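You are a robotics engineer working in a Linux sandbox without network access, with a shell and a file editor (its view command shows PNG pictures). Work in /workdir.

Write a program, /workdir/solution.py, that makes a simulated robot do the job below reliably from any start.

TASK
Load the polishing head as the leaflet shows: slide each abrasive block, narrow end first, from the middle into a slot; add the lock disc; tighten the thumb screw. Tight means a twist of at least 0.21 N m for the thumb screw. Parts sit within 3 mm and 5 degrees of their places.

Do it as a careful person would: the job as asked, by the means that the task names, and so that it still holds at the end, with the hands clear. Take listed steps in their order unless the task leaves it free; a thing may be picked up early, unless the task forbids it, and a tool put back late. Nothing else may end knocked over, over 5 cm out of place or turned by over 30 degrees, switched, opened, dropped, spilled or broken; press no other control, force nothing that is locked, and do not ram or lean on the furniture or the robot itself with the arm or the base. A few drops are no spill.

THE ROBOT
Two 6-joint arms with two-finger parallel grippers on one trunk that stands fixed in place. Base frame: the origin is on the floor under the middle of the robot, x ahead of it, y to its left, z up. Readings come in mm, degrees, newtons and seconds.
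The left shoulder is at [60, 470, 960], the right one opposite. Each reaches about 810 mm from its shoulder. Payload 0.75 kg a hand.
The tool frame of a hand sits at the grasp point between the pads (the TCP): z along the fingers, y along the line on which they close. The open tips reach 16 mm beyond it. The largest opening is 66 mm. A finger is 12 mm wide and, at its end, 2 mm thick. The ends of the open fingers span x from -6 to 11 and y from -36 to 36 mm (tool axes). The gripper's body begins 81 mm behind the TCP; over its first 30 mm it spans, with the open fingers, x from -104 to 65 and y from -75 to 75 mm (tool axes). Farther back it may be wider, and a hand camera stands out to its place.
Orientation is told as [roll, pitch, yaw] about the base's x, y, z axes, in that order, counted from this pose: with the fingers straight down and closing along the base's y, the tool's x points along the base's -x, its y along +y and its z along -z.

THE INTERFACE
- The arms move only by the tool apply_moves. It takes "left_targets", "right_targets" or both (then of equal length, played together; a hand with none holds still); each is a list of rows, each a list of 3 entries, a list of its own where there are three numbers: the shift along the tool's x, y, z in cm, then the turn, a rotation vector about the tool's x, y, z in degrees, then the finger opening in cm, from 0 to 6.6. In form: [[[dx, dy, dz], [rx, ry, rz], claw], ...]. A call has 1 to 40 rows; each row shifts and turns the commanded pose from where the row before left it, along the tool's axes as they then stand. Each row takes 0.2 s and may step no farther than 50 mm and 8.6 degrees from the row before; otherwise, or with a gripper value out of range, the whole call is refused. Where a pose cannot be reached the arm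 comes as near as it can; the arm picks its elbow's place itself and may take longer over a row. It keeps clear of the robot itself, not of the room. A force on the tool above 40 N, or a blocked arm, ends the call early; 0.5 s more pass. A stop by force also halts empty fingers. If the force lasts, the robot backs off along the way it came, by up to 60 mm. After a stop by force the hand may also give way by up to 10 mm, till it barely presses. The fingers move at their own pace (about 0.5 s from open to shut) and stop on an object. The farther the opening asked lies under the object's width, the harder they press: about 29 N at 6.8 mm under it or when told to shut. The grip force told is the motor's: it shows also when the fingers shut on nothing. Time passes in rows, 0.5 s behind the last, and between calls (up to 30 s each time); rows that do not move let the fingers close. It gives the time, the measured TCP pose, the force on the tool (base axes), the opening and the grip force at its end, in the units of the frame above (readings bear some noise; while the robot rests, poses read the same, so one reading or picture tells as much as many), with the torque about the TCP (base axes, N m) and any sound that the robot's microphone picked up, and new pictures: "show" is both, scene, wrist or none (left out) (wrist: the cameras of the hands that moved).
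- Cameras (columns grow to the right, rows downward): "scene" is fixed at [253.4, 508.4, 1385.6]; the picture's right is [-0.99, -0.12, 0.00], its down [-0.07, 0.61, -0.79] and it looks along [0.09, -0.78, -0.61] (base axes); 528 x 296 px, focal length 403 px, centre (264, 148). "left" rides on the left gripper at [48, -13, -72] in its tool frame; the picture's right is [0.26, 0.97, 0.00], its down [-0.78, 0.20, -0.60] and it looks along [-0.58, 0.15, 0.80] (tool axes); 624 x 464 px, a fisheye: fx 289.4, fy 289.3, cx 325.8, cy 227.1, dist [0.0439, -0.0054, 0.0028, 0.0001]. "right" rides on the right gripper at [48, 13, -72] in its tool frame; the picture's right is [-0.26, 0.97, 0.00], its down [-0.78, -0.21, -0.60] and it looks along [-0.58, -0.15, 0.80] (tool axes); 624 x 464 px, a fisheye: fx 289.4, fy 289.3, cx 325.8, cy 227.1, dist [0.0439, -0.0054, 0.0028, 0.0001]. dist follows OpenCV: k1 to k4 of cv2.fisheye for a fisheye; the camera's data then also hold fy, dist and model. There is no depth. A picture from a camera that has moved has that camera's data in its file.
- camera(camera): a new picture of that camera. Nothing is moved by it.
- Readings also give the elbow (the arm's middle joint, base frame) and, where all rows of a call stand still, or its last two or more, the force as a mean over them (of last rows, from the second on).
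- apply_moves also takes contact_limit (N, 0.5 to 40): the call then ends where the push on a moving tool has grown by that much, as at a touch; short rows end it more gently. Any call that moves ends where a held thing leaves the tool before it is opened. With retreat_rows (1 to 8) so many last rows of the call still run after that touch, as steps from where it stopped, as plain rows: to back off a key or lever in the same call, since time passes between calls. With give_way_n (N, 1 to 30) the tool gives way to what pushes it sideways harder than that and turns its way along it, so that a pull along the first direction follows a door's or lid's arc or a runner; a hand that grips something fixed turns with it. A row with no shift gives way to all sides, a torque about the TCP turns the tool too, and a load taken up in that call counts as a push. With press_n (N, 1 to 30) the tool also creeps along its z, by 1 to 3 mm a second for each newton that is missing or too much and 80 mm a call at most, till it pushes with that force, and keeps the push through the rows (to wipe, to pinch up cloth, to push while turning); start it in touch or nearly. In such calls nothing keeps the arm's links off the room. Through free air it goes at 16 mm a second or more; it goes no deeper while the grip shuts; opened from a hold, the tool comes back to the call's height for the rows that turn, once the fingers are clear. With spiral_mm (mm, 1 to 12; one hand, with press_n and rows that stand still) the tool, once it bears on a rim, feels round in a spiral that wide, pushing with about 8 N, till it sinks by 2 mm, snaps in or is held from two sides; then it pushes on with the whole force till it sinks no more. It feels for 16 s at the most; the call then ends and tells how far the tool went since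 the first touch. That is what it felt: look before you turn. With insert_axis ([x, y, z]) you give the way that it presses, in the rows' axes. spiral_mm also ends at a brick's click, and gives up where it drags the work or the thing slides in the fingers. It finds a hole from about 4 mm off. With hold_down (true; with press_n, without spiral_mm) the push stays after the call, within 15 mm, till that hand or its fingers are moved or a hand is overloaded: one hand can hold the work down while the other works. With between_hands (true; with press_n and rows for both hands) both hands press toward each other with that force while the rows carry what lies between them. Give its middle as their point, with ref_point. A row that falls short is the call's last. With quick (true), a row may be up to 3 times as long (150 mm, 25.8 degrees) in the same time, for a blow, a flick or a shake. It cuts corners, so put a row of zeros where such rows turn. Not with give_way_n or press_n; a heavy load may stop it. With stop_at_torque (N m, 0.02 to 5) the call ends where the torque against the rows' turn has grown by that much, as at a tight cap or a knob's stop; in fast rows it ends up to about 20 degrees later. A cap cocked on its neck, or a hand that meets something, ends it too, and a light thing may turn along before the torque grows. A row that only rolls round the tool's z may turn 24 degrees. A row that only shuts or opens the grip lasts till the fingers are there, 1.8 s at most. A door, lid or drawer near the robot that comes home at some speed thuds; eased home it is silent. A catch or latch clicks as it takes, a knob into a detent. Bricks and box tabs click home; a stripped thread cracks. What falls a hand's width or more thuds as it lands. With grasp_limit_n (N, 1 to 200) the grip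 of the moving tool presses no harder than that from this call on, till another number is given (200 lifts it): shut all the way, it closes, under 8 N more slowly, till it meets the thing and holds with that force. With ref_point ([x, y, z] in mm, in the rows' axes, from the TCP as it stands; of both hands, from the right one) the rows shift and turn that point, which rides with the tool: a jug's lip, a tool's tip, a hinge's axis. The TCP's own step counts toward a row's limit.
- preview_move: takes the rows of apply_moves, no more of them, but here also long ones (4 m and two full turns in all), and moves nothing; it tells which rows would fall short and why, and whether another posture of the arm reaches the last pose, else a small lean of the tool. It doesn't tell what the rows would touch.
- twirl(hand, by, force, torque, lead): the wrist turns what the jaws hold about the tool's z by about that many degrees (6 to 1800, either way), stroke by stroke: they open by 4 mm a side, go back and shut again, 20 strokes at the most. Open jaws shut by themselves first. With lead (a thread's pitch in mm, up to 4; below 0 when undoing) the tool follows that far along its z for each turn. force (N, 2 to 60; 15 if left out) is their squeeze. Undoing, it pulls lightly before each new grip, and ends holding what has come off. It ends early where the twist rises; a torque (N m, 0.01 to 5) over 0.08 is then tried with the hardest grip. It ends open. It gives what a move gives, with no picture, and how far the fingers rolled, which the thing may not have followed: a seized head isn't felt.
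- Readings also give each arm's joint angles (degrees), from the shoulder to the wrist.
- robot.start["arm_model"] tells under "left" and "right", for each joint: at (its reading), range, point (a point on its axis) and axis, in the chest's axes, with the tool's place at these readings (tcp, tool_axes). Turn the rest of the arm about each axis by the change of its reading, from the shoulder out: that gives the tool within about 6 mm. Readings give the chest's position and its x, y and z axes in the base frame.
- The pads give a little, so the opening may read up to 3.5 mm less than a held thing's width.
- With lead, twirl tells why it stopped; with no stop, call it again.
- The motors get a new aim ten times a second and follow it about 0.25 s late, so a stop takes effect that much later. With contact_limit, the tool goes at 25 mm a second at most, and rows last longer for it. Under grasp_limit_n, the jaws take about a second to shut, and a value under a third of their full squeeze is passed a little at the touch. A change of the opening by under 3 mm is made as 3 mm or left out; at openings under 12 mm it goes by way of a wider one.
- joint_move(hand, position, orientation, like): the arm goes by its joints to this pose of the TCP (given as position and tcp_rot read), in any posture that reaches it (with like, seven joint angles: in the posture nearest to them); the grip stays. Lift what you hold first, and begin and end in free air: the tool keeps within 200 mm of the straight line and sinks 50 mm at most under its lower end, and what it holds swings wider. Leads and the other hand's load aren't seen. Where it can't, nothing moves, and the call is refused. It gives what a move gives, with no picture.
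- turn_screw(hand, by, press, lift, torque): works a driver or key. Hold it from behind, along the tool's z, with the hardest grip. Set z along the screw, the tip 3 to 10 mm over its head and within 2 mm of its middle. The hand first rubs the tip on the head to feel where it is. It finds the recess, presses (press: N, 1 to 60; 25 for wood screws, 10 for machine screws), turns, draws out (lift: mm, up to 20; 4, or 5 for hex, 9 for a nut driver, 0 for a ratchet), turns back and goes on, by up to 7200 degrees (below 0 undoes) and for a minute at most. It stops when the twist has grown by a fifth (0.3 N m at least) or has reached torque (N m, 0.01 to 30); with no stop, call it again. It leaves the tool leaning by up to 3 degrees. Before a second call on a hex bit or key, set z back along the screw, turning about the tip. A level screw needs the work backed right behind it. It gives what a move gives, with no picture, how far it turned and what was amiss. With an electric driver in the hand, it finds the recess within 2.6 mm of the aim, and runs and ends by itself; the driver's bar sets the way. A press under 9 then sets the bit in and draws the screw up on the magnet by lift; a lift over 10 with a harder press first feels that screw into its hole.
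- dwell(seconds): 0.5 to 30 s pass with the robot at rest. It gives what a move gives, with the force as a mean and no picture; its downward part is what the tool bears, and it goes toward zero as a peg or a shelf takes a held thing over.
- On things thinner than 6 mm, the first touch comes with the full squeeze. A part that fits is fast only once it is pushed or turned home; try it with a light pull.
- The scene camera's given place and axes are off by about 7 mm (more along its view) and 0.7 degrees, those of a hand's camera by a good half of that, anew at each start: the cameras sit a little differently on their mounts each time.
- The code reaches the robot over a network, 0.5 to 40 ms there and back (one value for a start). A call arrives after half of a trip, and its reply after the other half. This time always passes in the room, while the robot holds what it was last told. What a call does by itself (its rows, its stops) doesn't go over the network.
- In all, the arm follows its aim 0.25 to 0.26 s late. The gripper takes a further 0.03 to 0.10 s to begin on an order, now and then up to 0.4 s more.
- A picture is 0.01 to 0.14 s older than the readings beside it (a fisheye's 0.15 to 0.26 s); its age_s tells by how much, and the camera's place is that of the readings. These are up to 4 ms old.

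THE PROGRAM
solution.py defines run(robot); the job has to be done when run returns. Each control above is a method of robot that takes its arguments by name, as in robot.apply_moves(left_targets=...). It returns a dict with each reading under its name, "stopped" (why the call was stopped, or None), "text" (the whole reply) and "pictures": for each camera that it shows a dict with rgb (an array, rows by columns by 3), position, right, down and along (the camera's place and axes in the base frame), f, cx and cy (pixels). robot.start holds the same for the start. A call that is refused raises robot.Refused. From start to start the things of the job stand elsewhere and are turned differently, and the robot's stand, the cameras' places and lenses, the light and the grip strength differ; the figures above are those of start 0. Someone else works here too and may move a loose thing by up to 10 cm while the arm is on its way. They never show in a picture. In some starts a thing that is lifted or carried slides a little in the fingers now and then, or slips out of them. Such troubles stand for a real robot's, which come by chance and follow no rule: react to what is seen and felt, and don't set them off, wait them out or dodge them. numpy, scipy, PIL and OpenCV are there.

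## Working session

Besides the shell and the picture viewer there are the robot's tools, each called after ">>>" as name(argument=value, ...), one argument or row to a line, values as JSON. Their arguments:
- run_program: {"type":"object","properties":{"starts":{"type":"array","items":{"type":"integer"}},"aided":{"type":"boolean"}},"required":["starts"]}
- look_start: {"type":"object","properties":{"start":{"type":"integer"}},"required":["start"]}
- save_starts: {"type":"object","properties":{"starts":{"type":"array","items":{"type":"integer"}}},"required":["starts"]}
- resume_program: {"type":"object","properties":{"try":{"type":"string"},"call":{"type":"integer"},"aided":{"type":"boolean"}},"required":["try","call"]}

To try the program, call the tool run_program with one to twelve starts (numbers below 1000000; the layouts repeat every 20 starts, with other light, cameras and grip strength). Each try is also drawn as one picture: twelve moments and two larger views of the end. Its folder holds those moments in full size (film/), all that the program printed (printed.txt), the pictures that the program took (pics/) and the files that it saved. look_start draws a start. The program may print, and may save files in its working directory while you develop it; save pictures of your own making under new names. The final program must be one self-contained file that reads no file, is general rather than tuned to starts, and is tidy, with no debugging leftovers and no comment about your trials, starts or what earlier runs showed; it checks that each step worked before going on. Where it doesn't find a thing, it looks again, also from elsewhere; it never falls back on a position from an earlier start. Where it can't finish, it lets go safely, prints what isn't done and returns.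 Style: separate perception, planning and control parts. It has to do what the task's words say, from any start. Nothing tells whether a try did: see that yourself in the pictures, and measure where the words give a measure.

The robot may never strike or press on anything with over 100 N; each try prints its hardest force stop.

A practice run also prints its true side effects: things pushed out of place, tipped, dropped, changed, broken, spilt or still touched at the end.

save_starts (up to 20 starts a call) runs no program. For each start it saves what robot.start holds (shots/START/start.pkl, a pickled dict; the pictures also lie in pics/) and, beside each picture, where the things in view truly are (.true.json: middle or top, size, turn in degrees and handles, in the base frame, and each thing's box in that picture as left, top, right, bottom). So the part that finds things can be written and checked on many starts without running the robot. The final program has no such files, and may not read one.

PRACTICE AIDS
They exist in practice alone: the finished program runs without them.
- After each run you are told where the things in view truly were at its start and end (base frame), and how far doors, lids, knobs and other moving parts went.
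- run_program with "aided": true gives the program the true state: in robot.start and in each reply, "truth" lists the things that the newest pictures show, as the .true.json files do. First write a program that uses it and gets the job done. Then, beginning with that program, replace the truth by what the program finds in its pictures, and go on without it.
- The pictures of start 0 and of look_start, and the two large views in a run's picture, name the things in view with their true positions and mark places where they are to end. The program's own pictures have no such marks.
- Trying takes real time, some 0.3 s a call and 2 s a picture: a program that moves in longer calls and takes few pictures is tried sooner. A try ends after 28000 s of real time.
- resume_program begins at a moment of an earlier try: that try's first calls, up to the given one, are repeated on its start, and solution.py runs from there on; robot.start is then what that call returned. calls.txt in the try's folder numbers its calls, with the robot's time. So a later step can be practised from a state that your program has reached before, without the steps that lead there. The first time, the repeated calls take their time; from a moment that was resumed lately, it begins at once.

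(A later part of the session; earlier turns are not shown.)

>>> run_program(
  starts=[41,42,43,44,46,48,51,52,55,56,57,150],
)

```text
start 41: the program ran to its end; ended at 1060 s after 516 calls; force stops 0; side effects: none; picture: runs/047_start41/film.png
truly, at the start (base frame, mm): abrasive block middle [358.0, 179.0, 740.0], turned -112.0 degrees; abrasive block middle [301.0, 83.0, 740.0], turned -121.0 degrees; abrasive block middle [326.0, -39.0, 740.0], turned -73.0 degrees; abrasive block middle [301.0, -160.0, 740.0], turned -123.0 degrees; abrasive block middle [307.0, -277.0, 740.0], turned 84.0 degrees; abrasive block middle [416.0, -275.0, 740.0], turned -18.0 degrees; lock disc middle [412.0, 59.0, 729.0], turned -84.0 degrees; thumb screw middle [446.0, 161.0, 744.0], turned -116.0 degrees; screw holder middle [446.0, 161.0, 734.0], turned -113.0 degrees; polishing head middle [475.0, -110.0, 746.0], turned -90.0 degrees; laid stone strip middle [553.0, 102.0, 728.0], turned 44.0 degrees; laid stone strip middle [566.0, 154.0, 728.0], turned -46.0 degrees; laid stone strip middle [555.0, 207.0, 728.0], turned 44.0 degrees; laid stone strip middle [577.0, 101.0, 728.0], turned 44.0 degrees; laid stone strip middle [590.0, 153.0, 728.0], turned -46.0 degrees; laid stone strip middle [579.0, 206.0, 728.0], turned 44.0 degrees
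truly, at the end (base frame, mm): abrasive block middle [417.0, -143.0, 784.0], turned -150.0 degrees; abrasive block middle [533.0, -77.0, 784.0], turned 30.0 degrees; abrasive block middle [532.0, -144.0, 784.0], turned -30.0 degrees; abrasive block middle [418.0, -76.0, 784.0], turned 150.0 degrees; abrasive block middle [475.0, -44.0, 784.0], turned 90.0 degrees; abrasive block middle [474.0, -177.0, 784.0], turned -90.0 degrees; lock disc middle [476.0, -110.0, 773.0], turned -113.0 degrees; thumb screw middle [475.0, -110.0, 779.0], turned -65.0 degrees; broken stone strip middle [533.0, 478.0, 724.0], turned -28.0 degrees; laid stone strip middle [571.0, 364.0, 728.0], turned -46.0 degrees; laid stone strip middle [558.0, 312.0, 728.0], turned 44.0 degrees; polishing head middle [475.0, -110.0, 746.0], turned -90.0 degrees; laid stone strip middle [595.0, 364.0, 728.0], turned -46.0 degrees; laid stone strip middle [581.0, 312.0, 728.0], turned 44.0 degrees; screw holder middle [446.0, 161.0, 734.0], turned -113.0 degrees
calls 516 robot time 1060.1 cpu 55

start 42: the program ran to its end; ended at 1018 s after 487 calls; force stops 0; side effects: none; picture: runs/047_start42/film.png
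truly, at the start (base frame, mm): abrasive block middle [362.0, 127.0, 740.0], turned -89.0 degrees; abrasive block middle [361.0, 49.0, 740.0], turned -108.0 degrees; abrasive block middle [369.0, -110.0, 740.0], turned -97.0 degrees; abrasive block middle [377.0, -226.0, 740.0], turned -9.0 degrees; abrasive block middle [329.0, -292.0, 740.0], turned -74.0 degrees; abrasive block middle [488.0, -338.0, 740.0], turned -143.0 degrees; lock disc middle [455.0, 5.0, 729.0], turned -92.0 degrees; thumb screw middle [448.0, 103.0, 744.0], turned -90.0 degrees; screw holder middle [448.0, 103.0, 734.0], turned -87.0 degrees; laid stone strip middle [603.0, 52.0, 728.0], turned 44.0 degrees; polishing head middle [525.0, -160.0, 746.0], turned -90.0 degrees; laid stone strip middle [616.0, 104.0, 728.0], turned -46.0 degrees; laid stone strip middle [605.0, 157.0, 728.0], turned 44.0 degrees; laid stone strip middle [627.0, 51.0, 728.0], turned 44.0 degrees; laid stone strip middle [640.0, 103.0, 728.0], turned -46.0 degrees; laid stone strip middle [629.0, 156.0, 728.0], turned 44.0 degrees
truly, at the end (base frame, mm): abrasive block middle [467.0, -193.0, 784.0], turned -151.0 degrees; abrasive block middle [583.0, -127.0, 784.0], turned 30.0 degrees; abrasive block middle [525.0, -227.0, 784.0], turned -90.0 degrees; abrasive block middle [583.0, -193.0, 784.0], turned -30.0 degrees; abrasive block middle [526.0, -94.0, 784.0], turned 90.0 degrees; abrasive block middle [468.0, -127.0, 784.0], turned 149.0 degrees; lock disc middle [525.0, -159.0, 773.0], turned -123.0 degrees; thumb screw middle [525.0, -160.0, 779.0], turned -112.0 degrees; polishing head middle [525.0, -160.0, 746.0], turned -90.0 degrees
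calls 487 robot time 1017.8 cpu 59

start 43: the program ran to its end; ended at 892 s after 416 calls; force stops 0; side effects: none; picture: runs/047_start43/film.png
truly, at the start (base frame, mm): abrasive block middle [299.0, 6.0, 740.0], turned -107.0 degrees; abrasive block middle [277.0, -69.0, 740.0], turned -96.0 degrees; abrasive block middle [333.0, -115.0, 740.0], turned -85.0 degrees; abrasive block middle [336.0, -228.0, 740.0], turned -175.0 degrees; abrasive block middle [387.0, -359.0, 740.0], turned -19.0 degrees; abrasive block middle [488.0, -365.0, 740.0], turned -21.0 degrees; lock disc middle [413.0, -40.0, 729.0], turned -88.0 degrees; thumb screw middle [388.0, 85.0, 744.0], turned -68.0 degrees; screw holder middle [388.0, 85.0, 734.0], turned -65.0 degrees; polishing head middle [475.0, -210.0, 746.0], turned -90.0 degrees; leaflet middle [700.0, -249.0, 853.0], turned -92.0 degrees; laid stone strip middle [553.0, 2.0, 728.0], turned 44.0 degrees; laid stone strip middle [555.0, 107.0, 728.0], turned 44.0 degrees; laid stone strip middle [566.0, 54.0, 728.0], turned -46.0 degrees; laid stone strip middle [577.0, 1.0, 728.0], turned 44.0 degrees
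truly, at the end (base frame, mm): abrasive block middle [418.0, -244.0, 784.0], turned -150.0 degrees; abrasive block middle [418.0, -176.0, 784.0], turned 149.0 degrees; abrasive block middle [532.0, -244.0, 784.0], turned -30.0 degrees; abrasive block middle [532.0, -177.0, 784.0], turned 30.0 degrees; abrasive block middle [476.0, -277.0, 784.0], turned -90.0 degrees; abrasive block middle [476.0, -144.0, 784.0], turned 90.0 degrees; lock disc middle [475.0, -211.0, 773.0], turned -57.0 degrees; thumb screw middle [475.0, -210.0, 779.0], turned -108.0 degrees; polishing head middle [475.0, -210.0, 746.0], turned -90.0 degrees; laid stone strip middle [571.0, 264.0, 728.0], turned -46.0 degrees
calls 416 robot time 892.5 cpu 43

start 44: the program ran to its end; ended at 938 s after 433 calls; force stops 0; side effects: none; picture: runs/047_start44/film.png
truly, at the start (base frame, mm): abrasive block middle [246.0, 141.0, 740.0], turned -67.0 degrees; abrasive block middle [242.0, 66.0, 740.0], turned 47.0 degrees; abrasive block middle [262.0, -98.0, 740.0], turned -96.0 degrees; abrasive block middle [246.0, -190.0, 740.0], turned 14.0 degrees; abrasive block middle [243.0, -272.0, 740.0], turned 138.0 degrees; abrasive block middle [370.0, -299.0, 740.0], turned -17.0 degrees; lock disc middle [358.0, 50.0, 729.0], turned -90.0 degrees; thumb screw middle [345.0, 158.0, 744.0], turned -86.0 degrees; polishing head middle [425.0, -110.0, 746.0], turned -90.0 degrees; screw holder middle [345.0, 158.0, 734.0], turned -83.0 degrees; leaflet middle [681.0, -147.0, 853.0], turned -90.0 degrees; laid stone strip middle [503.0, 102.0, 728.0], turned 44.0 degrees; laid stone strip middle [527.0, 101.0, 728.0], turned 44.0 degrees; laid stone strip middle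 [516.0, 154.0, 728.0], turned -46.0 degrees; laid stone strip middle [505.0, 207.0, 728.0], turned 44.0 degrees; laid stone strip middle [551.0, 101.0, 728.0], turned 44.0 degrees
truly, at the end (base frame, mm): abrasive block middle [368.0, -144.0, 784.0], turned -150.0 degrees; abrasive block middle [482.0, -76.0, 784.0], turned 30.0 degrees; abrasive block middle [367.0, -77.0, 784.0], turned 150.0 degrees; abrasive block middle [426.0, -44.0, 784.0], turned 90.0 degrees; abrasive block middle [483.0, -143.0, 784.0], turned -30.0 degrees; abrasive block middle [425.0, -176.0, 784.0], turned -90.0 degrees; lock disc middle [425.0, -109.0, 773.0], turned 0.0 degrees; thumb screw middle [425.0, -110.0, 779.0], turned 11.0 degrees; broken stone strip middle [483.0, 478.0, 724.0], turned -28.0 degrees; laid stone strip middle [508.0, 312.0, 728.0], turned 44.0 degrees; laid stone strip middle [545.0, 364.0, 728.0], turned -46.0 degrees; laid stone strip middle [531.0, 312.0, 728.0], turned 44.0 degrees; nail brush middle [595.0, 505.0, 737.0], turned -98.0 degrees; polishing head middle [425.0, -110.0, 746.0], turned -90.0 degrees; laid stone strip middle [568.0, 363.0, 728.0], turned -46.0 degrees; screw holder middle [345.0, 158.0, 734.0], turned -83.0 degrees
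calls 433 robot time 938.2 cpu 43

start 46: the program ran to its end; ended at 901 s after 430 calls; force stops 0; side effects: none; picture: runs/047_start46/film.png
truly, at the start (base frame, mm): abrasive block middle [255.0, 56.0, 740.0], turned -105.0 degrees; abrasive block middle [236.0, -20.0, 740.0], turned -108.0 degrees; abrasive block middle [274.0, -99.0, 740.0], turned -97.0 degrees; abrasive block middle [259.0, -206.0, 740.0], turned 164.0 degrees; abrasive block middle [268.0, -309.0, 740.0], turned 59.0 degrees; abrasive block middle [426.0, -325.0, 740.0], turned 155.0 degrees; lock disc middle [358.0, 0.0, 729.0], turned -90.0 degrees; thumb screw middle [344.0, 113.0, 744.0], turned -71.0 degrees; screw holder middle [344.0, 113.0, 734.0], turned -68.0 degrees; polishing head middle [425.0, -160.0, 746.0], turned -90.0 degrees; laid stone strip middle [503.0, 52.0, 728.0], turned 44.0 degrees; laid stone strip middle [516.0, 104.0, 728.0], turned -46.0 degrees; laid stone strip middle [527.0, 51.0, 728.0], turned 44.0 degrees; laid stone strip middle [505.0, 157.0, 728.0], turned 44.0 degrees; laid stone strip middle [540.0, 103.0, 728.0], turned -46.0 degrees; laid stone strip middle [551.0, 51.0, 728.0], turned 44.0 degrees
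truly, at the end (base frame, mm): abrasive block middle [482.0, -126.0, 784.0], turned 30.0 degrees; abrasive block middle [368.0, -194.0, 784.0], turned -151.0 degrees; abrasive block middle [483.0, -193.0, 784.0], turned -30.0 degrees; abrasive block middle [425.0, -94.0, 784.0], turned 90.0 degrees; abrasive block middle [367.0, -127.0, 784.0], turned 150.0 degrees; abrasive block middle [425.0, -227.0, 784.0], turned -90.0 degrees; lock disc middle [425.0, -160.0, 773.0], turned -119.0 degrees; thumb screw middle [425.0, -160.0, 779.0], turned -138.0 degrees; broken stone strip middle [483.0, 428.0, 724.0], turned -28.0 degrees; polishing head middle [425.0, -160.0, 746.0], turned -90.0 degrees; laid stone strip middle [521.0, 314.0, 728.0], turned -46.0 degrees; nail brush middle [595.0, 455.0, 737.0], turned -98.0 degrees; laid stone strip middle [545.0, 314.0, 728.0], turned -46.0 degrees; laid stone strip middle [508.0, 262.0, 728.0], turned 44.0 degrees; laid stone strip middle [531.0, 262.0, 728.0], turned 44.0 degrees; laid stone strip middle [568.0, 313.0, 728.0], turned -46.0 degrees
calls 430 robot time 901.1 cpu 45

start 48: the program ran to its end; ended at 987 s after 461 calls; force stops 0; side effects: none; picture: runs/047_start48/film.png
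truly, at the start (base frame, mm): abrasive block middle [317.0, 148.0, 740.0], turned -74.0 degrees; abrasive block middle [288.0, 64.0, 740.0], turned 50.0 degrees; abrasive block middle [299.0, -23.0, 740.0], turned 96.0 degrees; abrasive block middle [296.0, -140.0, 740.0], turned 14.0 degrees; abrasive block middle [317.0, -274.0, 740.0], turned -173.0 degrees; abrasive block middle [389.0, -294.0, 740.0], turned 36.0 degrees; lock disc middle [404.0, 53.0, 729.0], turned -91.0 degrees; thumb screw middle [449.0, 155.0, 744.0], turned -92.0 degrees; screw holder middle [449.0, 155.0, 734.0], turned -89.0 degrees; polishing head middle [475.0, -110.0, 746.0], turned -90.0 degrees; laid stone strip middle [553.0, 102.0, 728.0], turned 44.0 degrees; laid stone strip middle [577.0, 101.0, 728.0], turned 44.0 degrees; laid stone strip middle [566.0, 154.0, 728.0], turned -46.0 degrees; laid stone strip middle [555.0, 207.0, 728.0], turned 44.0 degrees; laid stone strip middle [590.0, 154.0, 728.0], turned -46.0 degrees; laid stone strip middle [601.0, 101.0, 728.0], turned 44.0 degrees
truly, at the end (base frame, mm): abrasive block middle [417.0, -143.0, 784.0], turned -150.0 degrees; abrasive block middle [533.0, -77.0, 784.0], turned 30.0 degrees; abrasive block middle [533.0, -143.0, 784.0], turned -30.0 degrees; abrasive block middle [418.0, -76.0, 784.0], turned 150.0 degrees; abrasive block middle [476.0, -44.0, 784.0], turned 90.0 degrees; abrasive block middle [476.0, -176.0, 784.0], turned -90.0 degrees; lock disc middle [476.0, -110.0, 773.0], turned -121.0 degrees; thumb screw middle [475.0, -110.0, 779.0], turned -60.0 degrees; broken stone strip middle [533.0, 479.0, 724.0], turned -28.0 degrees; laid stone strip middle [571.0, 365.0, 728.0], turned -46.0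 degrees; laid stone strip middle [558.0, 312.0, 728.0], turned 44.0 degrees; polishing head middle [475.0, -110.0, 746.0], turned -90.0 degrees; laid stone strip middle [594.0, 364.0, 728.0], turned -46.0 degrees; laid stone strip middle [581.0, 312.0, 728.0], turned 44.0 degrees
  #172 STOP stopped in row 7 (right hand): the held thing left the tool; the commanded pose is now the measured one
172 !! the right arm was stopped: stopped in row 7 (right hand): the held thing left the tool; the commanded pose is now the measured one
Setback: the right arm was stopped: stopped in row 7 (right hand): the held thing left the tool; the commanded pose is now the measured one
calls 461 robot time 987.0 cpu 51

start 51: the program ran to its end; ended at 1029 s after 496 calls; force stops 0; side effects: none; picture: runs/047_start51/film.png
truly, at the start (base frame, mm): abrasive block middle [295.0, 55.0, 740.0], turned -94.0 degrees; abrasive block middle [269.0, -40.0, 740.0], turned 18.0 degrees; abrasive block middle [371.0, -39.0, 740.0], turned -69.0 degrees; abrasive block middle [276.0, -168.0, 740.0], turned 92.0 degrees; abrasive block middle [258.0, -310.0, 740.0], turned -26.0 degrees; abrasive block middle [348.0, -366.0, 740.0], turned 42.0 degrees; lock disc middle [331.0, 157.0, 729.0], turned -109.0 degrees; thumb screw middle [409.0, 60.0, 744.0], turned -90.0 degrees; screw holder middle [409.0, 60.0, 734.0], turned -87.0 degrees; polishing head middle [425.0, -210.0, 746.0], turned -90.0 degrees; laid stone strip middle [505.0, 107.0, 728.0], turned 44.0 degrees; laid stone strip middle [516.0, 54.0, 728.0], turned -46.0 degrees; laid stone strip middle [503.0, 2.0, 728.0], turned 44.0 degrees; laid stone strip middle [529.0, 106.0, 728.0], turned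 44.0 degrees; laid stone strip middle [518.0, 159.0, 728.0], turned -46.0 degrees; laid stone strip middle [527.0, 1.0, 728.0], turned 44.0 degrees
truly, at the end (base frame, mm): abrasive block middle [483.0, -177.0, 784.0], turned 30.0 degrees; abrasive block middle [425.0, -144.0, 784.0], turned 90.0 degrees; abrasive block middle [426.0, -277.0, 784.0], turned -90.0 degrees; abrasive block middle [483.0, -243.0, 784.0], turned -30.0 degrees; abrasive block middle [367.0, -243.0, 784.0], turned -150.0 degrees; abrasive block middle [368.0, -177.0, 784.0], turned 150.0 degrees; lock disc middle [425.0, -209.0, 773.0], turned 164.0 degrees; thumb screw middle [425.0, -210.0, 779.0], turned -71.0 degrees; polishing head middle [425.0, -210.0, 746.0], turned -90.0 degrees; broken stone strip middle [483.0, 378.0, 724.0], turned -28.0 degrees; nail brush middle [595.0, 405.0, 737.0], turned -98.0 degrees; laid stone strip middle [521.0, 264.0, 728.0], turned -46.0 degrees; laid stone strip middle [545.0, 264.0, 728.0], turned -46.0 degrees; laid stone strip middle [508.0, 212.0, 728.0], turned 44.0 degrees
calls 496 robot time 1028.7 cpu 56

start 52: the program ran to its end; ended at 1259 s after 598 calls; force stops 0; side effects: none; picture: runs/047_start52/film.png
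truly, at the start (base frame, mm): abrasive block middle [351.0, 149.0, 740.0], turned -82.0 degrees; abrasive block middle [313.0, 35.0, 740.0], turned 135.0 degrees; abrasive block middle [300.0, -48.0, 740.0], turned -102.0 degrees; abrasive block middle [302.0, -112.0, 740.0], turned -94.0 degrees; abrasive block middle [299.0, -211.0, 740.0], turned 22.0 degrees; abrasive block middle [442.0, -262.0, 740.0], turned -109.0 degrees; lock disc middle [429.0, 57.0, 729.0], turned -3.0 degrees; thumb screw middle [457.0, 179.0, 744.0], turned -95.0 degrees; screw holder middle [457.0, 179.0, 734.0], turned -92.0 degrees; polishing head middle [475.0, -110.0, 746.0], turned -90.0 degrees; laid stone strip middle [553.0, 102.0, 728.0], turned 44.0 degrees; laid stone strip middle [566.0, 154.0, 728.0], turned -46.0 degrees; laid stone strip middle [555.0, 207.0, 728.0], turned 44.0 degrees; laid stone strip middle [577.0, 101.0, 728.0], turned 44.0 degrees; laid stone strip middle [590.0, 154.0, 728.0], turned -46.0 degrees; laid stone strip middle [579.0, 207.0, 728.0], turned 44.0 degrees
truly, at the end (base frame, mm): abrasive block middle [418.0, -144.0, 784.0], turned -150.0 degrees; abrasive block middle [418.0, -76.0, 784.0], turned 150.0 degrees; abrasive block middle [475.0, -43.0, 784.0], turned 90.0 degrees; lock disc middle [476.0, -110.0, 773.0], turned -32.0 degrees; broken stone strip middle [533.0, 479.0, 724.0], turned -28.0 degrees; laid stone strip middle [571.0, 365.0, 728.0], turned -46.0 degrees; laid stone strip middle [558.0, 312.0, 728.0], turned 44.0 degrees; laid stone strip middle [594.0, 364.0, 728.0], turned -46.0 degrees; laid stone strip middle [581.0, 312.0, 728.0], turned 44.0 degrees; screw holder middle [462.0, 178.0, 734.0], turned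 -92.0 degrees; laid stone strip middle [618.0, 364.0, 728.0], turned -46.0 degrees; polishing head middle [475.0, -110.0, 746.0], turned -90.0 degrees; nail brush middle [645.0, 505.0, 737.0], turned -98.0 degrees; laid stone strip middle [568.0, 259.0, 728.0], turned -46.0 degrees; laid stone strip middle [605.0, 311.0, 728.0], turned 44.0 degrees
  #153 STOP stopped in row 7 (right hand): the held thing left the tool; the commanded pose is now the measured one
153 !! the right arm was stopped: stopped in row 7 (right hand): the held thing left the tool; the commanded pose is now the measured one
Setback: the right arm was stopped: stopped in row 7 (right hand): the held thing left the tool; the commanded pose is now the measured one
  #209 STOP stopped in row 10 (right hand): the held thing left the tool; the commanded pose is now the measured one
209 !! the right arm was stopped: stopped in row 10 (right hand): the held thing left the tool; the commanded pose is now the measured one
Setback: the right arm was stopped: stopped in row 10 (right hand): the held thing left the tool; the commanded pose is now the measured one
calls 598 robot time 1259.4 cpu 77

start 55: the program ran to its end; ended at 1064 s after 500 calls; force stops 0; side effects: none; picture: runs/047_start55/film.png
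truly, at the start (base frame, mm): abrasive block middle [357.0, 106.0, 740.0], turned -48.0 degrees; abrasive block middle [357.0, -12.0, 740.0], turned -14.0 degrees; abrasive block middle [360.0, -81.0, 740.0], turned -14.0 degrees; abrasive block middle [343.0, -148.0, 740.0], turned 9.0 degrees; abrasive block middle [352.0, -236.0, 740.0], turned 116.0 degrees; abrasive block middle [569.0, -305.0, 740.0], turned 2.0 degrees; lock disc middle [467.0, 1.0, 729.0], turned -93.0 degrees; thumb screw middle [457.0, 118.0, 744.0], turned -94.0 degrees; polishing head middle [525.0, -160.0, 746.0], turned -90.0 degrees; screw holder middle [457.0, 118.0, 734.0], turned -91.0 degrees; leaflet middle [797.0, -192.0, 853.0], turned -91.0 degrees
truly, at the end (base frame, mm): abrasive block middle [468.0, -194.0, 784.0], turned -150.0 degrees; abrasive block middle [583.0, -193.0, 784.0], turned -30.0 degrees; abrasive block middle [467.0, -127.0, 784.0], turned 150.0 degrees; abrasive block middle [525.0, -94.0, 784.0], turned 90.0 degrees; abrasive block middle [525.0, -226.0, 784.0], turned -90.0 degrees; abrasive block middle [582.0, -126.0, 784.0], turned 30.0 degrees; lock disc middle [525.0, -160.0, 773.0], turned -123.0 degrees; thumb screw middle [525.0, -160.0, 779.0], turned 150.0 degrees; polishing head middle [525.0, -160.0, 746.0], turned -90.0 degrees
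calls 500 robot time 1063.9 cpu 57

start 56: the program ran to its end; ended at 1190 s after 569 calls; force stops 0; side effects: none; picture: runs/047_start56/film.png
truly, at the start (base frame, mm): abrasive block middle [350.0, 116.0, 740.0], turned -67.0 degrees; abrasive block middle [350.0, 46.0, 740.0], turned 39.0 degrees; abrasive block middle [381.0, -52.0, 740.0], turned -79.0 degrees; abrasive block middle [384.0, -143.0, 740.0], turned -63.0 degrees; abrasive block middle [339.0, -259.0, 740.0], turned 2.0 degrees; abrasive block middle [429.0, -318.0, 740.0], turned 140.0 degrees; lock disc middle [482.0, 4.0, 729.0], turned -93.0 degrees; thumb screw middle [490.0, 96.0, 744.0], turned -79.0 degrees; screw holder middle [490.0, 96.0, 734.0], turned -76.0 degrees; polishing head middle [525.0, -160.0, 746.0], turned -90.0 degrees; laid stone strip middle [603.0, 52.0, 728.0], turned 44.0 degrees; laid stone strip middle [605.0, 157.0, 728.0], turned 44.0 degrees; laid stone strip middle [616.0, 104.0, 728.0], turned -46.0 degrees; laid stone strip middle [627.0, 51.0, 728.0], turned 44.0 degrees; laid stone strip middle [629.0, 156.0, 728.0], turned 44.0 degrees; laid stone strip middle [640.0, 103.0, 728.0], turned -46.0 degrees
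truly, at the end (base frame, mm): abrasive block middle [467.0, -193.0, 784.0], turned -150.0 degrees; abrasive block middle [468.0, -126.0, 784.0], turned 150.0 degrees; abrasive block middle [525.0, -226.0, 784.0], turned -90.0 degrees; abrasive block middle [583.0, -193.0, 784.0], turned -30.0 degrees; abrasive block middle [582.0, -126.0, 784.0], turned 30.0 degrees; abrasive block middle [526.0, -94.0, 784.0], turned 90.0 degrees; lock disc middle [525.0, -160.0, 773.0], turned -11.0 degrees; thumb screw middle [525.0, -160.0, 779.0], turned -80.0 degrees; broken stone strip middle [583.0, 428.0, 724.0], turned -28.0 degrees; polishing head middle [525.0, -160.0, 746.0], turned -90.0 degrees
  #142 STOP stopped in row 9 (right hand): the held thing left the tool; the commanded pose is now the measured one
142 !! the right arm was stopped: stopped in row 9 (right hand): the held thing left the tool; the commanded pose is now the measured one
Setback: the right arm was stopped: stopped in row 9 (right hand): the held thing left the tool; the commanded pose is now the measured one
  #322 STOP stopped in row 6 (left hand): the held thing left the tool; the commanded pose is now the measured one
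322 !! the left arm was stopped: stopped in row 6 (left hand): the held thing left the tool; the commanded pose is now the measured one
Setback: the left arm was stopped: stopped in row 6 (left hand): the held thing left the tool; the commanded pose is now the measured one
  #357 STOP stopped in row 7 (right hand): the held thing left the tool; the commanded pose is now the measured one
357 !! the right arm was stopped: stopped in row 7 (right hand): the held thing left the tool; the commanded pose is now the measured one
Setback: the right arm was stopped: stopped in row 7 (right hand): the held thing left the tool; the commanded pose is now the measured one
calls 569 robot time 1189.6 cpu 89

start 57: the program ran to its end; ended at 954 s after 472 calls; force stops 0; side effects: none; picture: runs/047_start57/film.png
truly, at the start (base frame, mm): abrasive block middle [242.0, 129.0, 740.0], turned -71.0 degrees; abrasive block middle [245.0, 61.0, 740.0], turned 9.0 degrees; abrasive block middle [261.0, -34.0, 740.0], turned -60.0 degrees; abrasive block middle [239.0, -142.0, 740.0], turned -61.0 degrees; abrasive block middle [256.0, -221.0, 740.0], turned -38.0 degrees; abrasive block middle [349.0, -249.0, 740.0], turned 6.0 degrees; lock disc middle [358.0, 50.0, 729.0], turned -90.0 degrees; thumb screw middle [338.0, 159.0, 744.0], turned -104.0 degrees; screw holder middle [338.0, 159.0, 734.0], turned -101.0 degrees; polishing head middle [425.0, -110.0, 746.0], turned -90.0 degrees; laid stone strip middle [503.0, 102.0, 728.0], turned 44.0 degrees; laid stone strip middle [516.0, 154.0, 728.0], turned -46.0 degrees; laid stone strip middle [527.0, 101.0, 728.0], turned 44.0 degrees; laid stone strip middle [505.0, 207.0, 728.0], turned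 44.0 degrees; laid stone strip middle [540.0, 153.0, 728.0], turned -46.0 degrees; laid stone strip middle [551.0, 101.0, 728.0], turned 44.0 degrees
truly, at the end (base frame, mm): abrasive block middle [368.0, -144.0, 784.0], turned -150.0 degrees; abrasive block middle [368.0, -76.0, 784.0], turned 150.0 degrees; abrasive block middle [483.0, -143.0, 784.0], turned -30.0 degrees; abrasive block middle [482.0, -77.0, 784.0], turned 30.0 degrees; abrasive block middle [426.0, -44.0, 784.0], turned 90.0 degrees; abrasive block middle [425.0, -177.0, 784.0], turned -90.0 degrees; lock disc middle [424.0, -111.0, 773.0], turned 1.0 degrees; thumb screw middle [425.0, -110.0, 779.0], turned -167.0 degrees; broken stone strip middle [483.0, 478.0, 724.0], turned -28.0 degrees; laid stone strip middle [521.0, 364.0, 728.0], turned -46.0 degrees; laid stone strip middle [508.0, 312.0, 728.0], turned 44.0 degrees; laid stone strip middle [545.0, 364.0, 728.0], turned -46.0 degrees; laid stone strip middle [531.0, 312.0, 728.0], turned 44.0 degrees; nail brush middle [595.0, 505.0, 737.0], turned -98.0 degrees; laid stone strip middle [568.0, 363.0, 728.0], turned -46.0 degrees; polishing head middle [425.0, -110.0, 746.0], turned -90.0 degrees
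  #212 TEXT right hand out of reach, approached as far as the arm can: row 7 (row 7: the arm would meet the robot's body; short by 5.0 mm and 1.0 degrees)
  #213 TEXT right hand out of reach, approached as far as the arm can: row 1 (row 1: the arm would meet the robot's body; short by 4.0 mm and 0.0 degrees)
  #214 TEXT right hand out of reach, approached as far as the arm can: row 2 (row 2: the arm would meet the robot's body; short by 6.0 mm and 0.0 degrees)
  #215 TEXT right hand out of reach, approached as far as the arm can: row 2 (row 2: the arm would meet the robot's body; short by 6.0 mm and 0.0 degrees)
  #216 TEXT right hand out of reach, approached as far as the arm can: row 2 (row 2: the arm would meet the robot's body; short by 6.0 mm and 0.0 degrees)
  #217 TEXT right hand out of reach, approached as far as the arm can: row 2 (row 2: the arm would meet the robot's body; short by 5.0 mm and 0.0 degrees)
  #218 TEXT right hand out of reach, approached as far as the arm can: row 2 (row 2: the arm would meet the robot's body; short by 5.0 mm and 0.0 degrees)
  #219 TEXT right hand out of reach, approached as far as the arm can: row 2 (row 2: the arm would meet the robot's body; short by 5.0 mm and 0.0 degrees)
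  #220 TEXT right hand out of reach, approached as far as the arm can: row 2 (row 2: the arm would meet the robot's body; short by 5.0 mm and 0.0 degrees)
220 !! the hand did not get to the abrasive block
Setback: the hand did not get to the abrasive block
  #229 TEXT right hand out of reach, approached as far as the arm can: row 7 (row 7: the arm would meet the robot's body; short by 9.0 mm and 0.0 degrees)
  #230 TEXT right hand out of reach, approached as far as the arm can: row 2 (row 2: the arm would meet the robot's body; short by 6.0 mm and 0.0 degrees)
  #236 TEXT right hand out of reach, approached as far as the arm can: row 1 (row 1: the arm would meet the robot's body; short by 7.0 mm and 0.0 degrees)
calls 472 robot time 953.5 cpu 48

start 150: the program ran to its end; ended at 1393 s after 719 calls; force stops 1, the hardest at 40 N; side effects: none; picture: runs/047_start150/film.png
truly, at the start (base frame, mm): abrasive block middle [438.0, 180.0, 740.0], turned -106.0 degrees; abrasive block middle [405.0, 25.0, 740.0], turned -96.0 degrees; abrasive block middle [389.0, -70.0, 740.0], turned -89.0 degrees; abrasive block middle [422.0, -136.0, 740.0], turned -98.0 degrees; abrasive block middle [509.0, -260.0, 740.0], turned 159.0 degrees; abrasive block middle [647.0, -276.0, 740.0], turned 130.0 degrees; lock disc middle [515.0, 56.0, 729.0], turned -166.0 degrees; thumb screw middle [547.0, 195.0, 744.0], turned -108.0 degrees; polishing head middle [575.0, -110.0, 746.0], turned -90.0 degrees; screw holder middle [547.0, 195.0, 734.0], turned -105.0 degrees
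truly, at the end (base frame, mm): abrasive block middle [633.0, -77.0, 784.0], turned 30.0 degrees; abrasive block middle [633.0, -143.0, 784.0], turned -30.0 degrees; abrasive block middle [576.0, -177.0, 784.0], turned -90.0 degrees; abrasive block middle [576.0, -44.0, 784.0], turned 90.0 degrees; abrasive block middle [517.0, -77.0, 784.0], turned 150.0 degrees; abrasive block middle [518.0, -144.0, 784.0], turned -150.0 degrees; lock disc middle [574.0, -111.0, 773.0], turned -135.0 degrees; thumb screw middle [575.0, -110.0, 779.0], turned 162.0 degrees; broken stone strip middle [633.0, 478.0, 724.0], turned -28.0 degrees
298 !! the abrasive block is not where it should be
Setback: the abrasive block is not where it should be
  #632 STOP stopped in row 3 (right hand): the force on the tool passed its limit at 40 N (the readings are from after the stop); the commanded pose is now the measured one
632 !! the right arm was stopped: stopped in row 3 (right hand): the force on the tool passed its limit at 40 N (the readings are from after the stop); the commanded pose is now the measured one
Setback: the right arm was stopped: stopped in row 3 (right hand): the force on the tool passed its limit at 40 N (the readings are from after the stop); the commanded pose is now the measured one
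calls 719 robot time 1393.3 cpu 66
```

```bash
cd /workdir; ls; ls -d 04* | tail -30; wc -l src/*.py; cat dev/final.sh
```

```text
dev
pics
runs
shots
solution.py
src
src_before6
src_before7
src_before8
start0
   80 src/a_geometry.py
  185 src/b_shapes.py
   54 src/c_kinematics.py
  505 src/d_perception.py
  276 src/f_planning.py
  263 src/g_control.py
  518 src/h_job.py
 1881 total
#!/bin/bash
# plain build without the development notes
cd /workdir; cat src/[a-z]_*.py | python -c "
import sys,re
s=sys.stdin.read()
s=s.replace('def note(*words):\n    pass\n\n\n','')
s=re.sub(r'(?m)^ *note\(.*\n','',s)
open('solution.py','w').write(s)"ls: cannot access '04*': No such file or directory
```

```bash
cd /workdir; cat src/f_planning.py
```

```text
# ======================================================================================
# Planning
# ======================================================================================

HOVER = 45.0        # height of the look before a grasp
SLIDE_START = 19.0  # where a block is set down, from the middle of the head toward its slot
EASY_ELBOW = 48.0   # with a straighter elbow, the arm sags and feels forces poorly
RUN_UP = 9.0        # how far behind a block the finger comes down that is to push it


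@dataclass(frozen=True, eq=False)
class Grasp:
    pose: np.ndarray    # the tool in the part's frame
    width: float
    cost: float

    @property
    def opening(self):
        return min(self.width + 16, FULL_OPENING)


def grasps(height, depth, faces, leans):
    """Grasps about a point at a height, which the tips pass by depth. Faces are (spin, width, cost).

    With a negative lean, the camera is under the hand and sees the part from the side.
    """
    return [Grasp(shift(z=height) @ turn("z", spin) @ turn("y", lean) @ DOWN @ shift(z=depth), width, cost)
            for spin, width, cost in faces for lean in leans]


LEANS = range(-40, 41, 8)
GRASPS = {BLOCKS: grasps(25, 10, [(0, 22, 0), (180, 22, 0), (90, 42, 25), (270, 42, 25)], LEANS),
          DISCS: grasps(14, 5, [(spin, 32, 0) for spin in range(0, 360, 30)], range(-32, 9, 8)),
          HOLDERS: grasps(20, 7, [(spin, 50, 0) for spin in range(0, 360, 90)], LEANS),
          SCREWS: grasps(10, 5, [(spin, 31, 0) for spin in range(0, 360, 20)], range(-48, -19, 4))}

# Grasps for turning over what has fallen, and the tilts at which a part is let go and then comes to rest.
TURNING = {BLOCKS: grasps(25, 4, [(0, 22, 0), (180, 22, 0)], range(-96, 97, 8))
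           + grasps(25, 4, [(90, 42, 0), (270, 42, 0)], range(-176, 181, 8)),
           SCREWS: grasps(7, 3, [(spin, 31, 0) for spin in range(0, 360, 90)], range(-176, 181, 8))}
LAYINGS = {BLOCKS: ((0, 0), (12, 0), (22, 0), (95, 95)), SCREWS: ((64, 64), (90, 90), (104, 90))}
UPRIGHT = ((0, 0),)
DETOUR = 300.0      # cost of having to turn a part over once more

# The open hand astride a block, with one fingertip low on its wide end.
PUSHES = [Grasp(shift(-21, 0, 13) @ turn("x", side) @ turn("y", -back) @ shift(x=FULL_OPENING / 2)
                @ turn("z", spin) @ DOWN, FULL_OPENING, 20 * (back < 0))
          for spin in (90, 270) for side in range(-32, 33, 8) for back in range(-4, 40, 7)]


@lru_cache
def hand_points(opening):
    """Points on the fingers, the gripper's body and its camera, and the room that each needs."""
    fingers = finger_shape(opening)
    fingers = np.vstack([fingers.points, *(solid.corners for solid in fingers.solids)])
    body = carry(TCP_IN_TOOL, np.mgrid[-104:65:9j, -75:75:9j, -111:-81:2j].reshape(3, -1).T)
    camera = carry(TCP_IN_TOOL, [[48, -13, -72], [48, 13, -72]])
    room = np.r_[np.full(len(fingers), 1.0), np.full(len(body), 12.0), 24, 24]
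    return np.vstack([fingers, body, camera]), room


def eased(rows):
    """Shares of a way that start and end gently, for a way of so many rows at full pace."""
    count = int(np.ceil(1.4 * rows)) + 1
    return 0.5 - 0.5 * np.cos(np.pi * np.arange(1, count + 1) / count)


def any_way_round(pose, step=20):
    return [pose @ turn("z", yaw) for yaw in range(0, 360, step)]


def bearing_of(arm, point):
    return np.degrees(np.arctan2(*(point - arm.chain.shoulder)[1::-1]))


def slot_angles(head):
    """The slots in the leaflet's order: right, left, then the other pairs of opposites."""
    first = 60 * round((-90 - yaw_of(head)) / 60)
    return [(first + angle) % 360 for angle in (0, 180, 60, 240, 120, 300)]


def stands_before(block, angle):
    """Whether a block, by its pose in the head's frame, can be pushed into the slot at an angle."""
    x, y, z, *rotation = step_between(in_slot(angle, 0), block)
    return 8 < x < SEAT_RADIUS + 3 and abs(y) < 4 and abs(z) < 3 and norm(rotation) < 10


def viewpoint(arm, target, distance, side=0.0, lean=0.0, spin=0.0):
    """A pose within reach from which the arm's camera has a target in open view, or None."""
    bearing = bearing_of(arm, target)
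    for more in range(0, 45, 4):
        tool = (shift(*target) @ turn("z", bearing + side * (1 - more / 60)) @ turn("y", -lean - more) @ DOWN
                @ turn("z", spin) @ shift(0.27 * distance - 20, 0, -distance - more))
        if arm.slack(tool) > 0:
            return tool
    return None


def rest_pose(arm):
    """A pose out of the other arm's way, high above the table."""
    return shift(*arm.chain.shoulder + (220, 70 if arm.hand == "right" else 0, 20)) @ DOWN


@dataclass
class Plan:
    """An arm takes a part; with a spot, it only sets it down there for the right arm."""
    arm: object
    part: Part
    grasp: Grasp
    spot: np.ndarray = None


class Planner:
    def __init__(self, scene):
        self.scene = scene
        self.failed = []    # grasps that have not worked out since the last part was taken

    def clearance(self, tool, opening, without=None, load=None):
        """Room left around the hand, and around the shape that it holds."""
        points, room = hand_points(round(opening))
        if load is not None:
            corners = carry(load.pose, load.part.kind.shape.points[::4])
            points, room = np.vstack([points, corners]), np.r_[room, np.zeros(len(corners))]
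        points = carry(tool, points)
        gaps = points[:, 2] - self.scene.table
        for shape, pose in self.scene.bodies(without):
            near = points[:, 2] < pose[2, 3] + 75
            if apart(pose, tool) < 280 and near.any():
                gaps[near] = np.minimum(gaps[near], shape.distance(carry(inv(pose), points[near])))
        return (gaps - room).min()

    def cost(self, arm, grasp, pose, part, spare=0.0):
        """How awkward a grasp is with the part at a pose; infinite if it cannot be done."""
        tool = pose @ grasp.pose
        lean = tilt_of(tool @ DOWN)
        slack = min(arm.slack(tool), arm.slack(shift(z=HOVER) @ tool)) if lean < 56 else -np.inf
        if slack < spare:
            return np.inf
        room = min(self.clearance(shift(z=rise) @ tool, grasp.opening, part) for rise in (0, 25))
        if room < 0:
            return np.inf
        points = carry(tool, hand_points(round(grasp.opening))[0])
        behind_head = points[:, 0] - self.scene.head[0, 3] - 0.35 * (points[:, 2] - self.scene.table)
        overhang = max(0.0, behind_head.max() - PLATE_RADIUS - 30)
        stretch = max(0.0, EASY_ELBOW - arm.chain.inverse(shift(z=HOVER) @ tool)[2])
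        return 0.5 * lean + 0.1 * stretch ** 2 + 5 * max(0.0, 4 - room) + 0.4 * max(0.0, 12 - slack) + overhang

    def suited(self, arm, choices, goals, part, combine=min):
        """The grasps that can hold a part at any of the goals (with max: at all), and their costs, best first."""
        costs = [(grasp.cost + combine(self.cost(arm, grasp, goal, part, 0.5) for goal in goals), grasp)
                 for grasp in choices]
        return sorted((pair for pair in costs if pair[0] < np.inf), key=lambda pair: pair[0])

    def handiest(self, arm, goals):
        """The goal at which the arm can best hold its load as it lies in the fingers, or None."""
        grasp = Grasp(inv(arm.load.pose), arm.load.width, 0)
        cost, index = min(((self.cost(arm, grasp, goal, None, -1), index) for index, goal in enumerate(goals)),
                          default=(np.inf, 0))
        return goals[index] if cost < np.inf else None

    def best(self, arm, suited, pose, part):
        """The cheapest of the suited grasps for taking a part at a pose."""
        best = (np.inf, None)
        for cost, grasp in suited:
            if cost < best[0]:
                cost += self.cost(arm, grasp, pose, part, 0.5) + 15 * self.failed.count(grasp)
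                best = min(best, (cost, grasp), key=lambda pair: pair[0])
        return best

    def free_spots(self, part, arms):
        """Free places on the table between those where parts have stood, the handiest first."""
        places = np.array(self.scene.places, np.float32)
        table = cv2.convexHull(places)
        (x0, y0), (x1, y1) = places.min(0), places.max(0)
        taken = [(self.scene.head, PLATE_RADIUS + 10)]
        taken += [(other.pose, other.kind.radius) for other in self.scene.parts if other is not part]
        spots = []
        for x, y in np.mgrid[x0:x1:12, y0:y1:12].reshape(2, -1).T:
            spot = shift(x, y, self.scene.table)
            room = min(apart(spot, pose) - radius for pose, radius in taken) - part.kind.radius
            if room > 6 and cv2.pointPolygonTest(table, (x, y), True) > 0.6 * part.kind.radius - 25:
                reach = max(norm(arm.chain.shoulder[:2] - (x, y)) for arm in arms)
                spots.append((max(reach, 560) - 1.5 * min(room, 35), spot))
        return [spot for _, spot in sorted(spots, key=lambda pair: pair[0])]

    def relay(self, giver, taker, part, suited):
        """Cost and plan for setting a part down so that the taker has a suited grasp on it, or can right it."""
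        kind = part.kind
        if kind is SCREWS or kind is BLOCKS and tilt_of(part.pose) > 45:
            picks = self.suited(giver, TURNING[kind], [part.pose], part)
            layings = product(LAYINGS[kind], range(0, 360, 90))
            suited = suited + [(DETOUR, grasp) for grasp in TURNING[kind] if 40 < tilt_of(grasp.pose @ DOWN) < 70]
        else:
            picks = self.suited(giver, GRASPS[kind], [part.pose], part)[:12]
            layings = product(UPRIGHT, [0])
        ways = [(kind.shape.laid(tilt, spin), kind.shape.laid(rest, spin), tilt - rest)
                for (tilt, rest), spin in layings]
        best = (np.inf, None)
        spots = self.free_spots(part, (giver, taker))[:60:3] if picks else []
        for tried, spot in enumerate(spots):
            if best[1] and tried > (1 if best[0] < DETOUR else 4):
                break
            for (loose, resting, rock), yaw in product(ways, range(0, 360, 30)):
                footing = spot @ turn("z", yaw_of(part.pose) + yaw)
                cost, grasp = self.best(giver, picks, footing @ loose, part)
                if cost + rock < best[0]:
                    cost += rock + self.best(taker, suited, footing @ resting, part)[0] + 0.03 * abs(wrap(yaw))
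                    best = min(best, (cost, Plan(giver, part, grasp, footing @ loose)), key=lambda pair: pair[0])
        return best

    def lay_aside(self, arm, near):
        """A pose on the table, handy for the near arm too, in which an arm can let go of its load; or None."""
        part, closing = arm.load.part, arm.load.pose[1]
        spin = np.degrees(np.arctan2(-closing[0], closing[1]))
        footings = [pose for spot in self.free_spots(part, [arm, near])[:40:2] for pose in any_way_round(spot, 30)]
        for tilt, _ in LAYINGS.get(part.kind, UPRIGHT):
            stances = [part.kind.shape.laid(tilt, spin + side) for side in (0, 180)]
            pose = self.handiest(arm, [footing @ stance for footing, stance in product(footings, stances)])
            if pose is not None:
                return pose
        return None

    def fetch(self, arms, takers, parts, goals):
        """The next move toward one of the takers holding one of the parts, fit for one of the goals; or None."""
        options, plans = [], []
        for taker, part in product(takers, parts):
            suited = self.suited(taker, GRASPS[part.kind], goals, part)
            cost, grasp = self.best(taker, suited, part.pose, part)
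            if suited:
                options.append((taker, part, suited))
                plans.append((cost, Plan(taker, part, grasp)))
        for taker, part, suited in sorted(options, key=lambda option: option[1].pose[1, 3]):
            if min(cost for cost, _ in plans) > suited[0][0] + 30 and not self.scene.holder_of(part):
                for giver in arms:
                    cost, plan = self.relay(giver, taker, part, suited[:200 if part.kind is SCREWS else 24])
                    plans.append((suited[0][0] + 20 + 0.2 * (cost - suited[0][0]), plan))
        cost, plan = min(plans, key=lambda pair: pair[0], default=(np.inf, None))
        return plan if cost < np.inf else None

    def bring_holder(self, giver, taker, screw, goals):
        """Plan for moving a screw's holder to where the taker can draw the screw for one of the goals; or None."""
        suited = [(cost, Grasp(shift(z=HOLDER_HEIGHT) @ grasp.pose, grasp.width, grasp.cost))
                  for cost, grasp in self.suited(taker, GRASPS[SCREWS], goals, None)]
        return self.relay(giver, taker, self.scene.holder_of(screw), suited[:24])[1]

    def stroke(self, arm, knob):
        """The most upright grasp on the knob, and how far either way the arm can turn it about its bearing."""
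        for lean, half in ((0, 150), (8, 55), (16, 55), (24, 55), (32, 45), (40, 35)):
            grasp = Grasp(shift(z=9) @ turn("y", -lean) @ DOWN @ shift(-TCP_IN_TOOL[0, 3], 0, 5), 30, 0)
            if all(self.cost(arm, grasp, knob @ turn("z", yaw), None, 2) < np.inf
                   for yaw in np.linspace(-half, half, 7)):
                return grasp, half
        return None, 0

    def route(self, arm, goal):
        """Joint paths to a goal: up, across as low as is safe, and down."""
        start, chain = arm.tool, arm.chain
        for floor in self.scene.table + np.arange(30, 260, 15):
            a, b = (shift(z=max(0.0, floor - pose[2, 3])) @ pose for pose in (start, goal))
            first, last = chain.inverse(a), chain.inverse(b)
            across = []
            for share in eased(max(np.abs(last - first).max() / 7, norm(b[:3, 3] - a[:3, 3]) / 35)):
                tool = chain.forward(first + share * (last - first))
                across.append(shift(z=a[2, 3] + share * (b[2, 3] - a[2, 3]) - tool[2, 3]) @ tool)
            if all(self.clearance(tool, max(arm.opening, arm.width), load=arm.load) > 20 for tool in [a, *across]):
                break
        return [[chain.inverse(tool) for tool in leg] for leg in (straight(start, a), across, straight(b, goal)) if leg]


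def straight(start, goal, pace=25.0):
    """Poses along a straight way; pace is the longest step."""
    whole = step_between(start, goal)
    rows = max(norm(whole[:3]) / pace, norm(whole[3:]) / 6)
    return [start @ nudge(share * whole) for share in eased(rows)] if rows > 1e-3 else []
```

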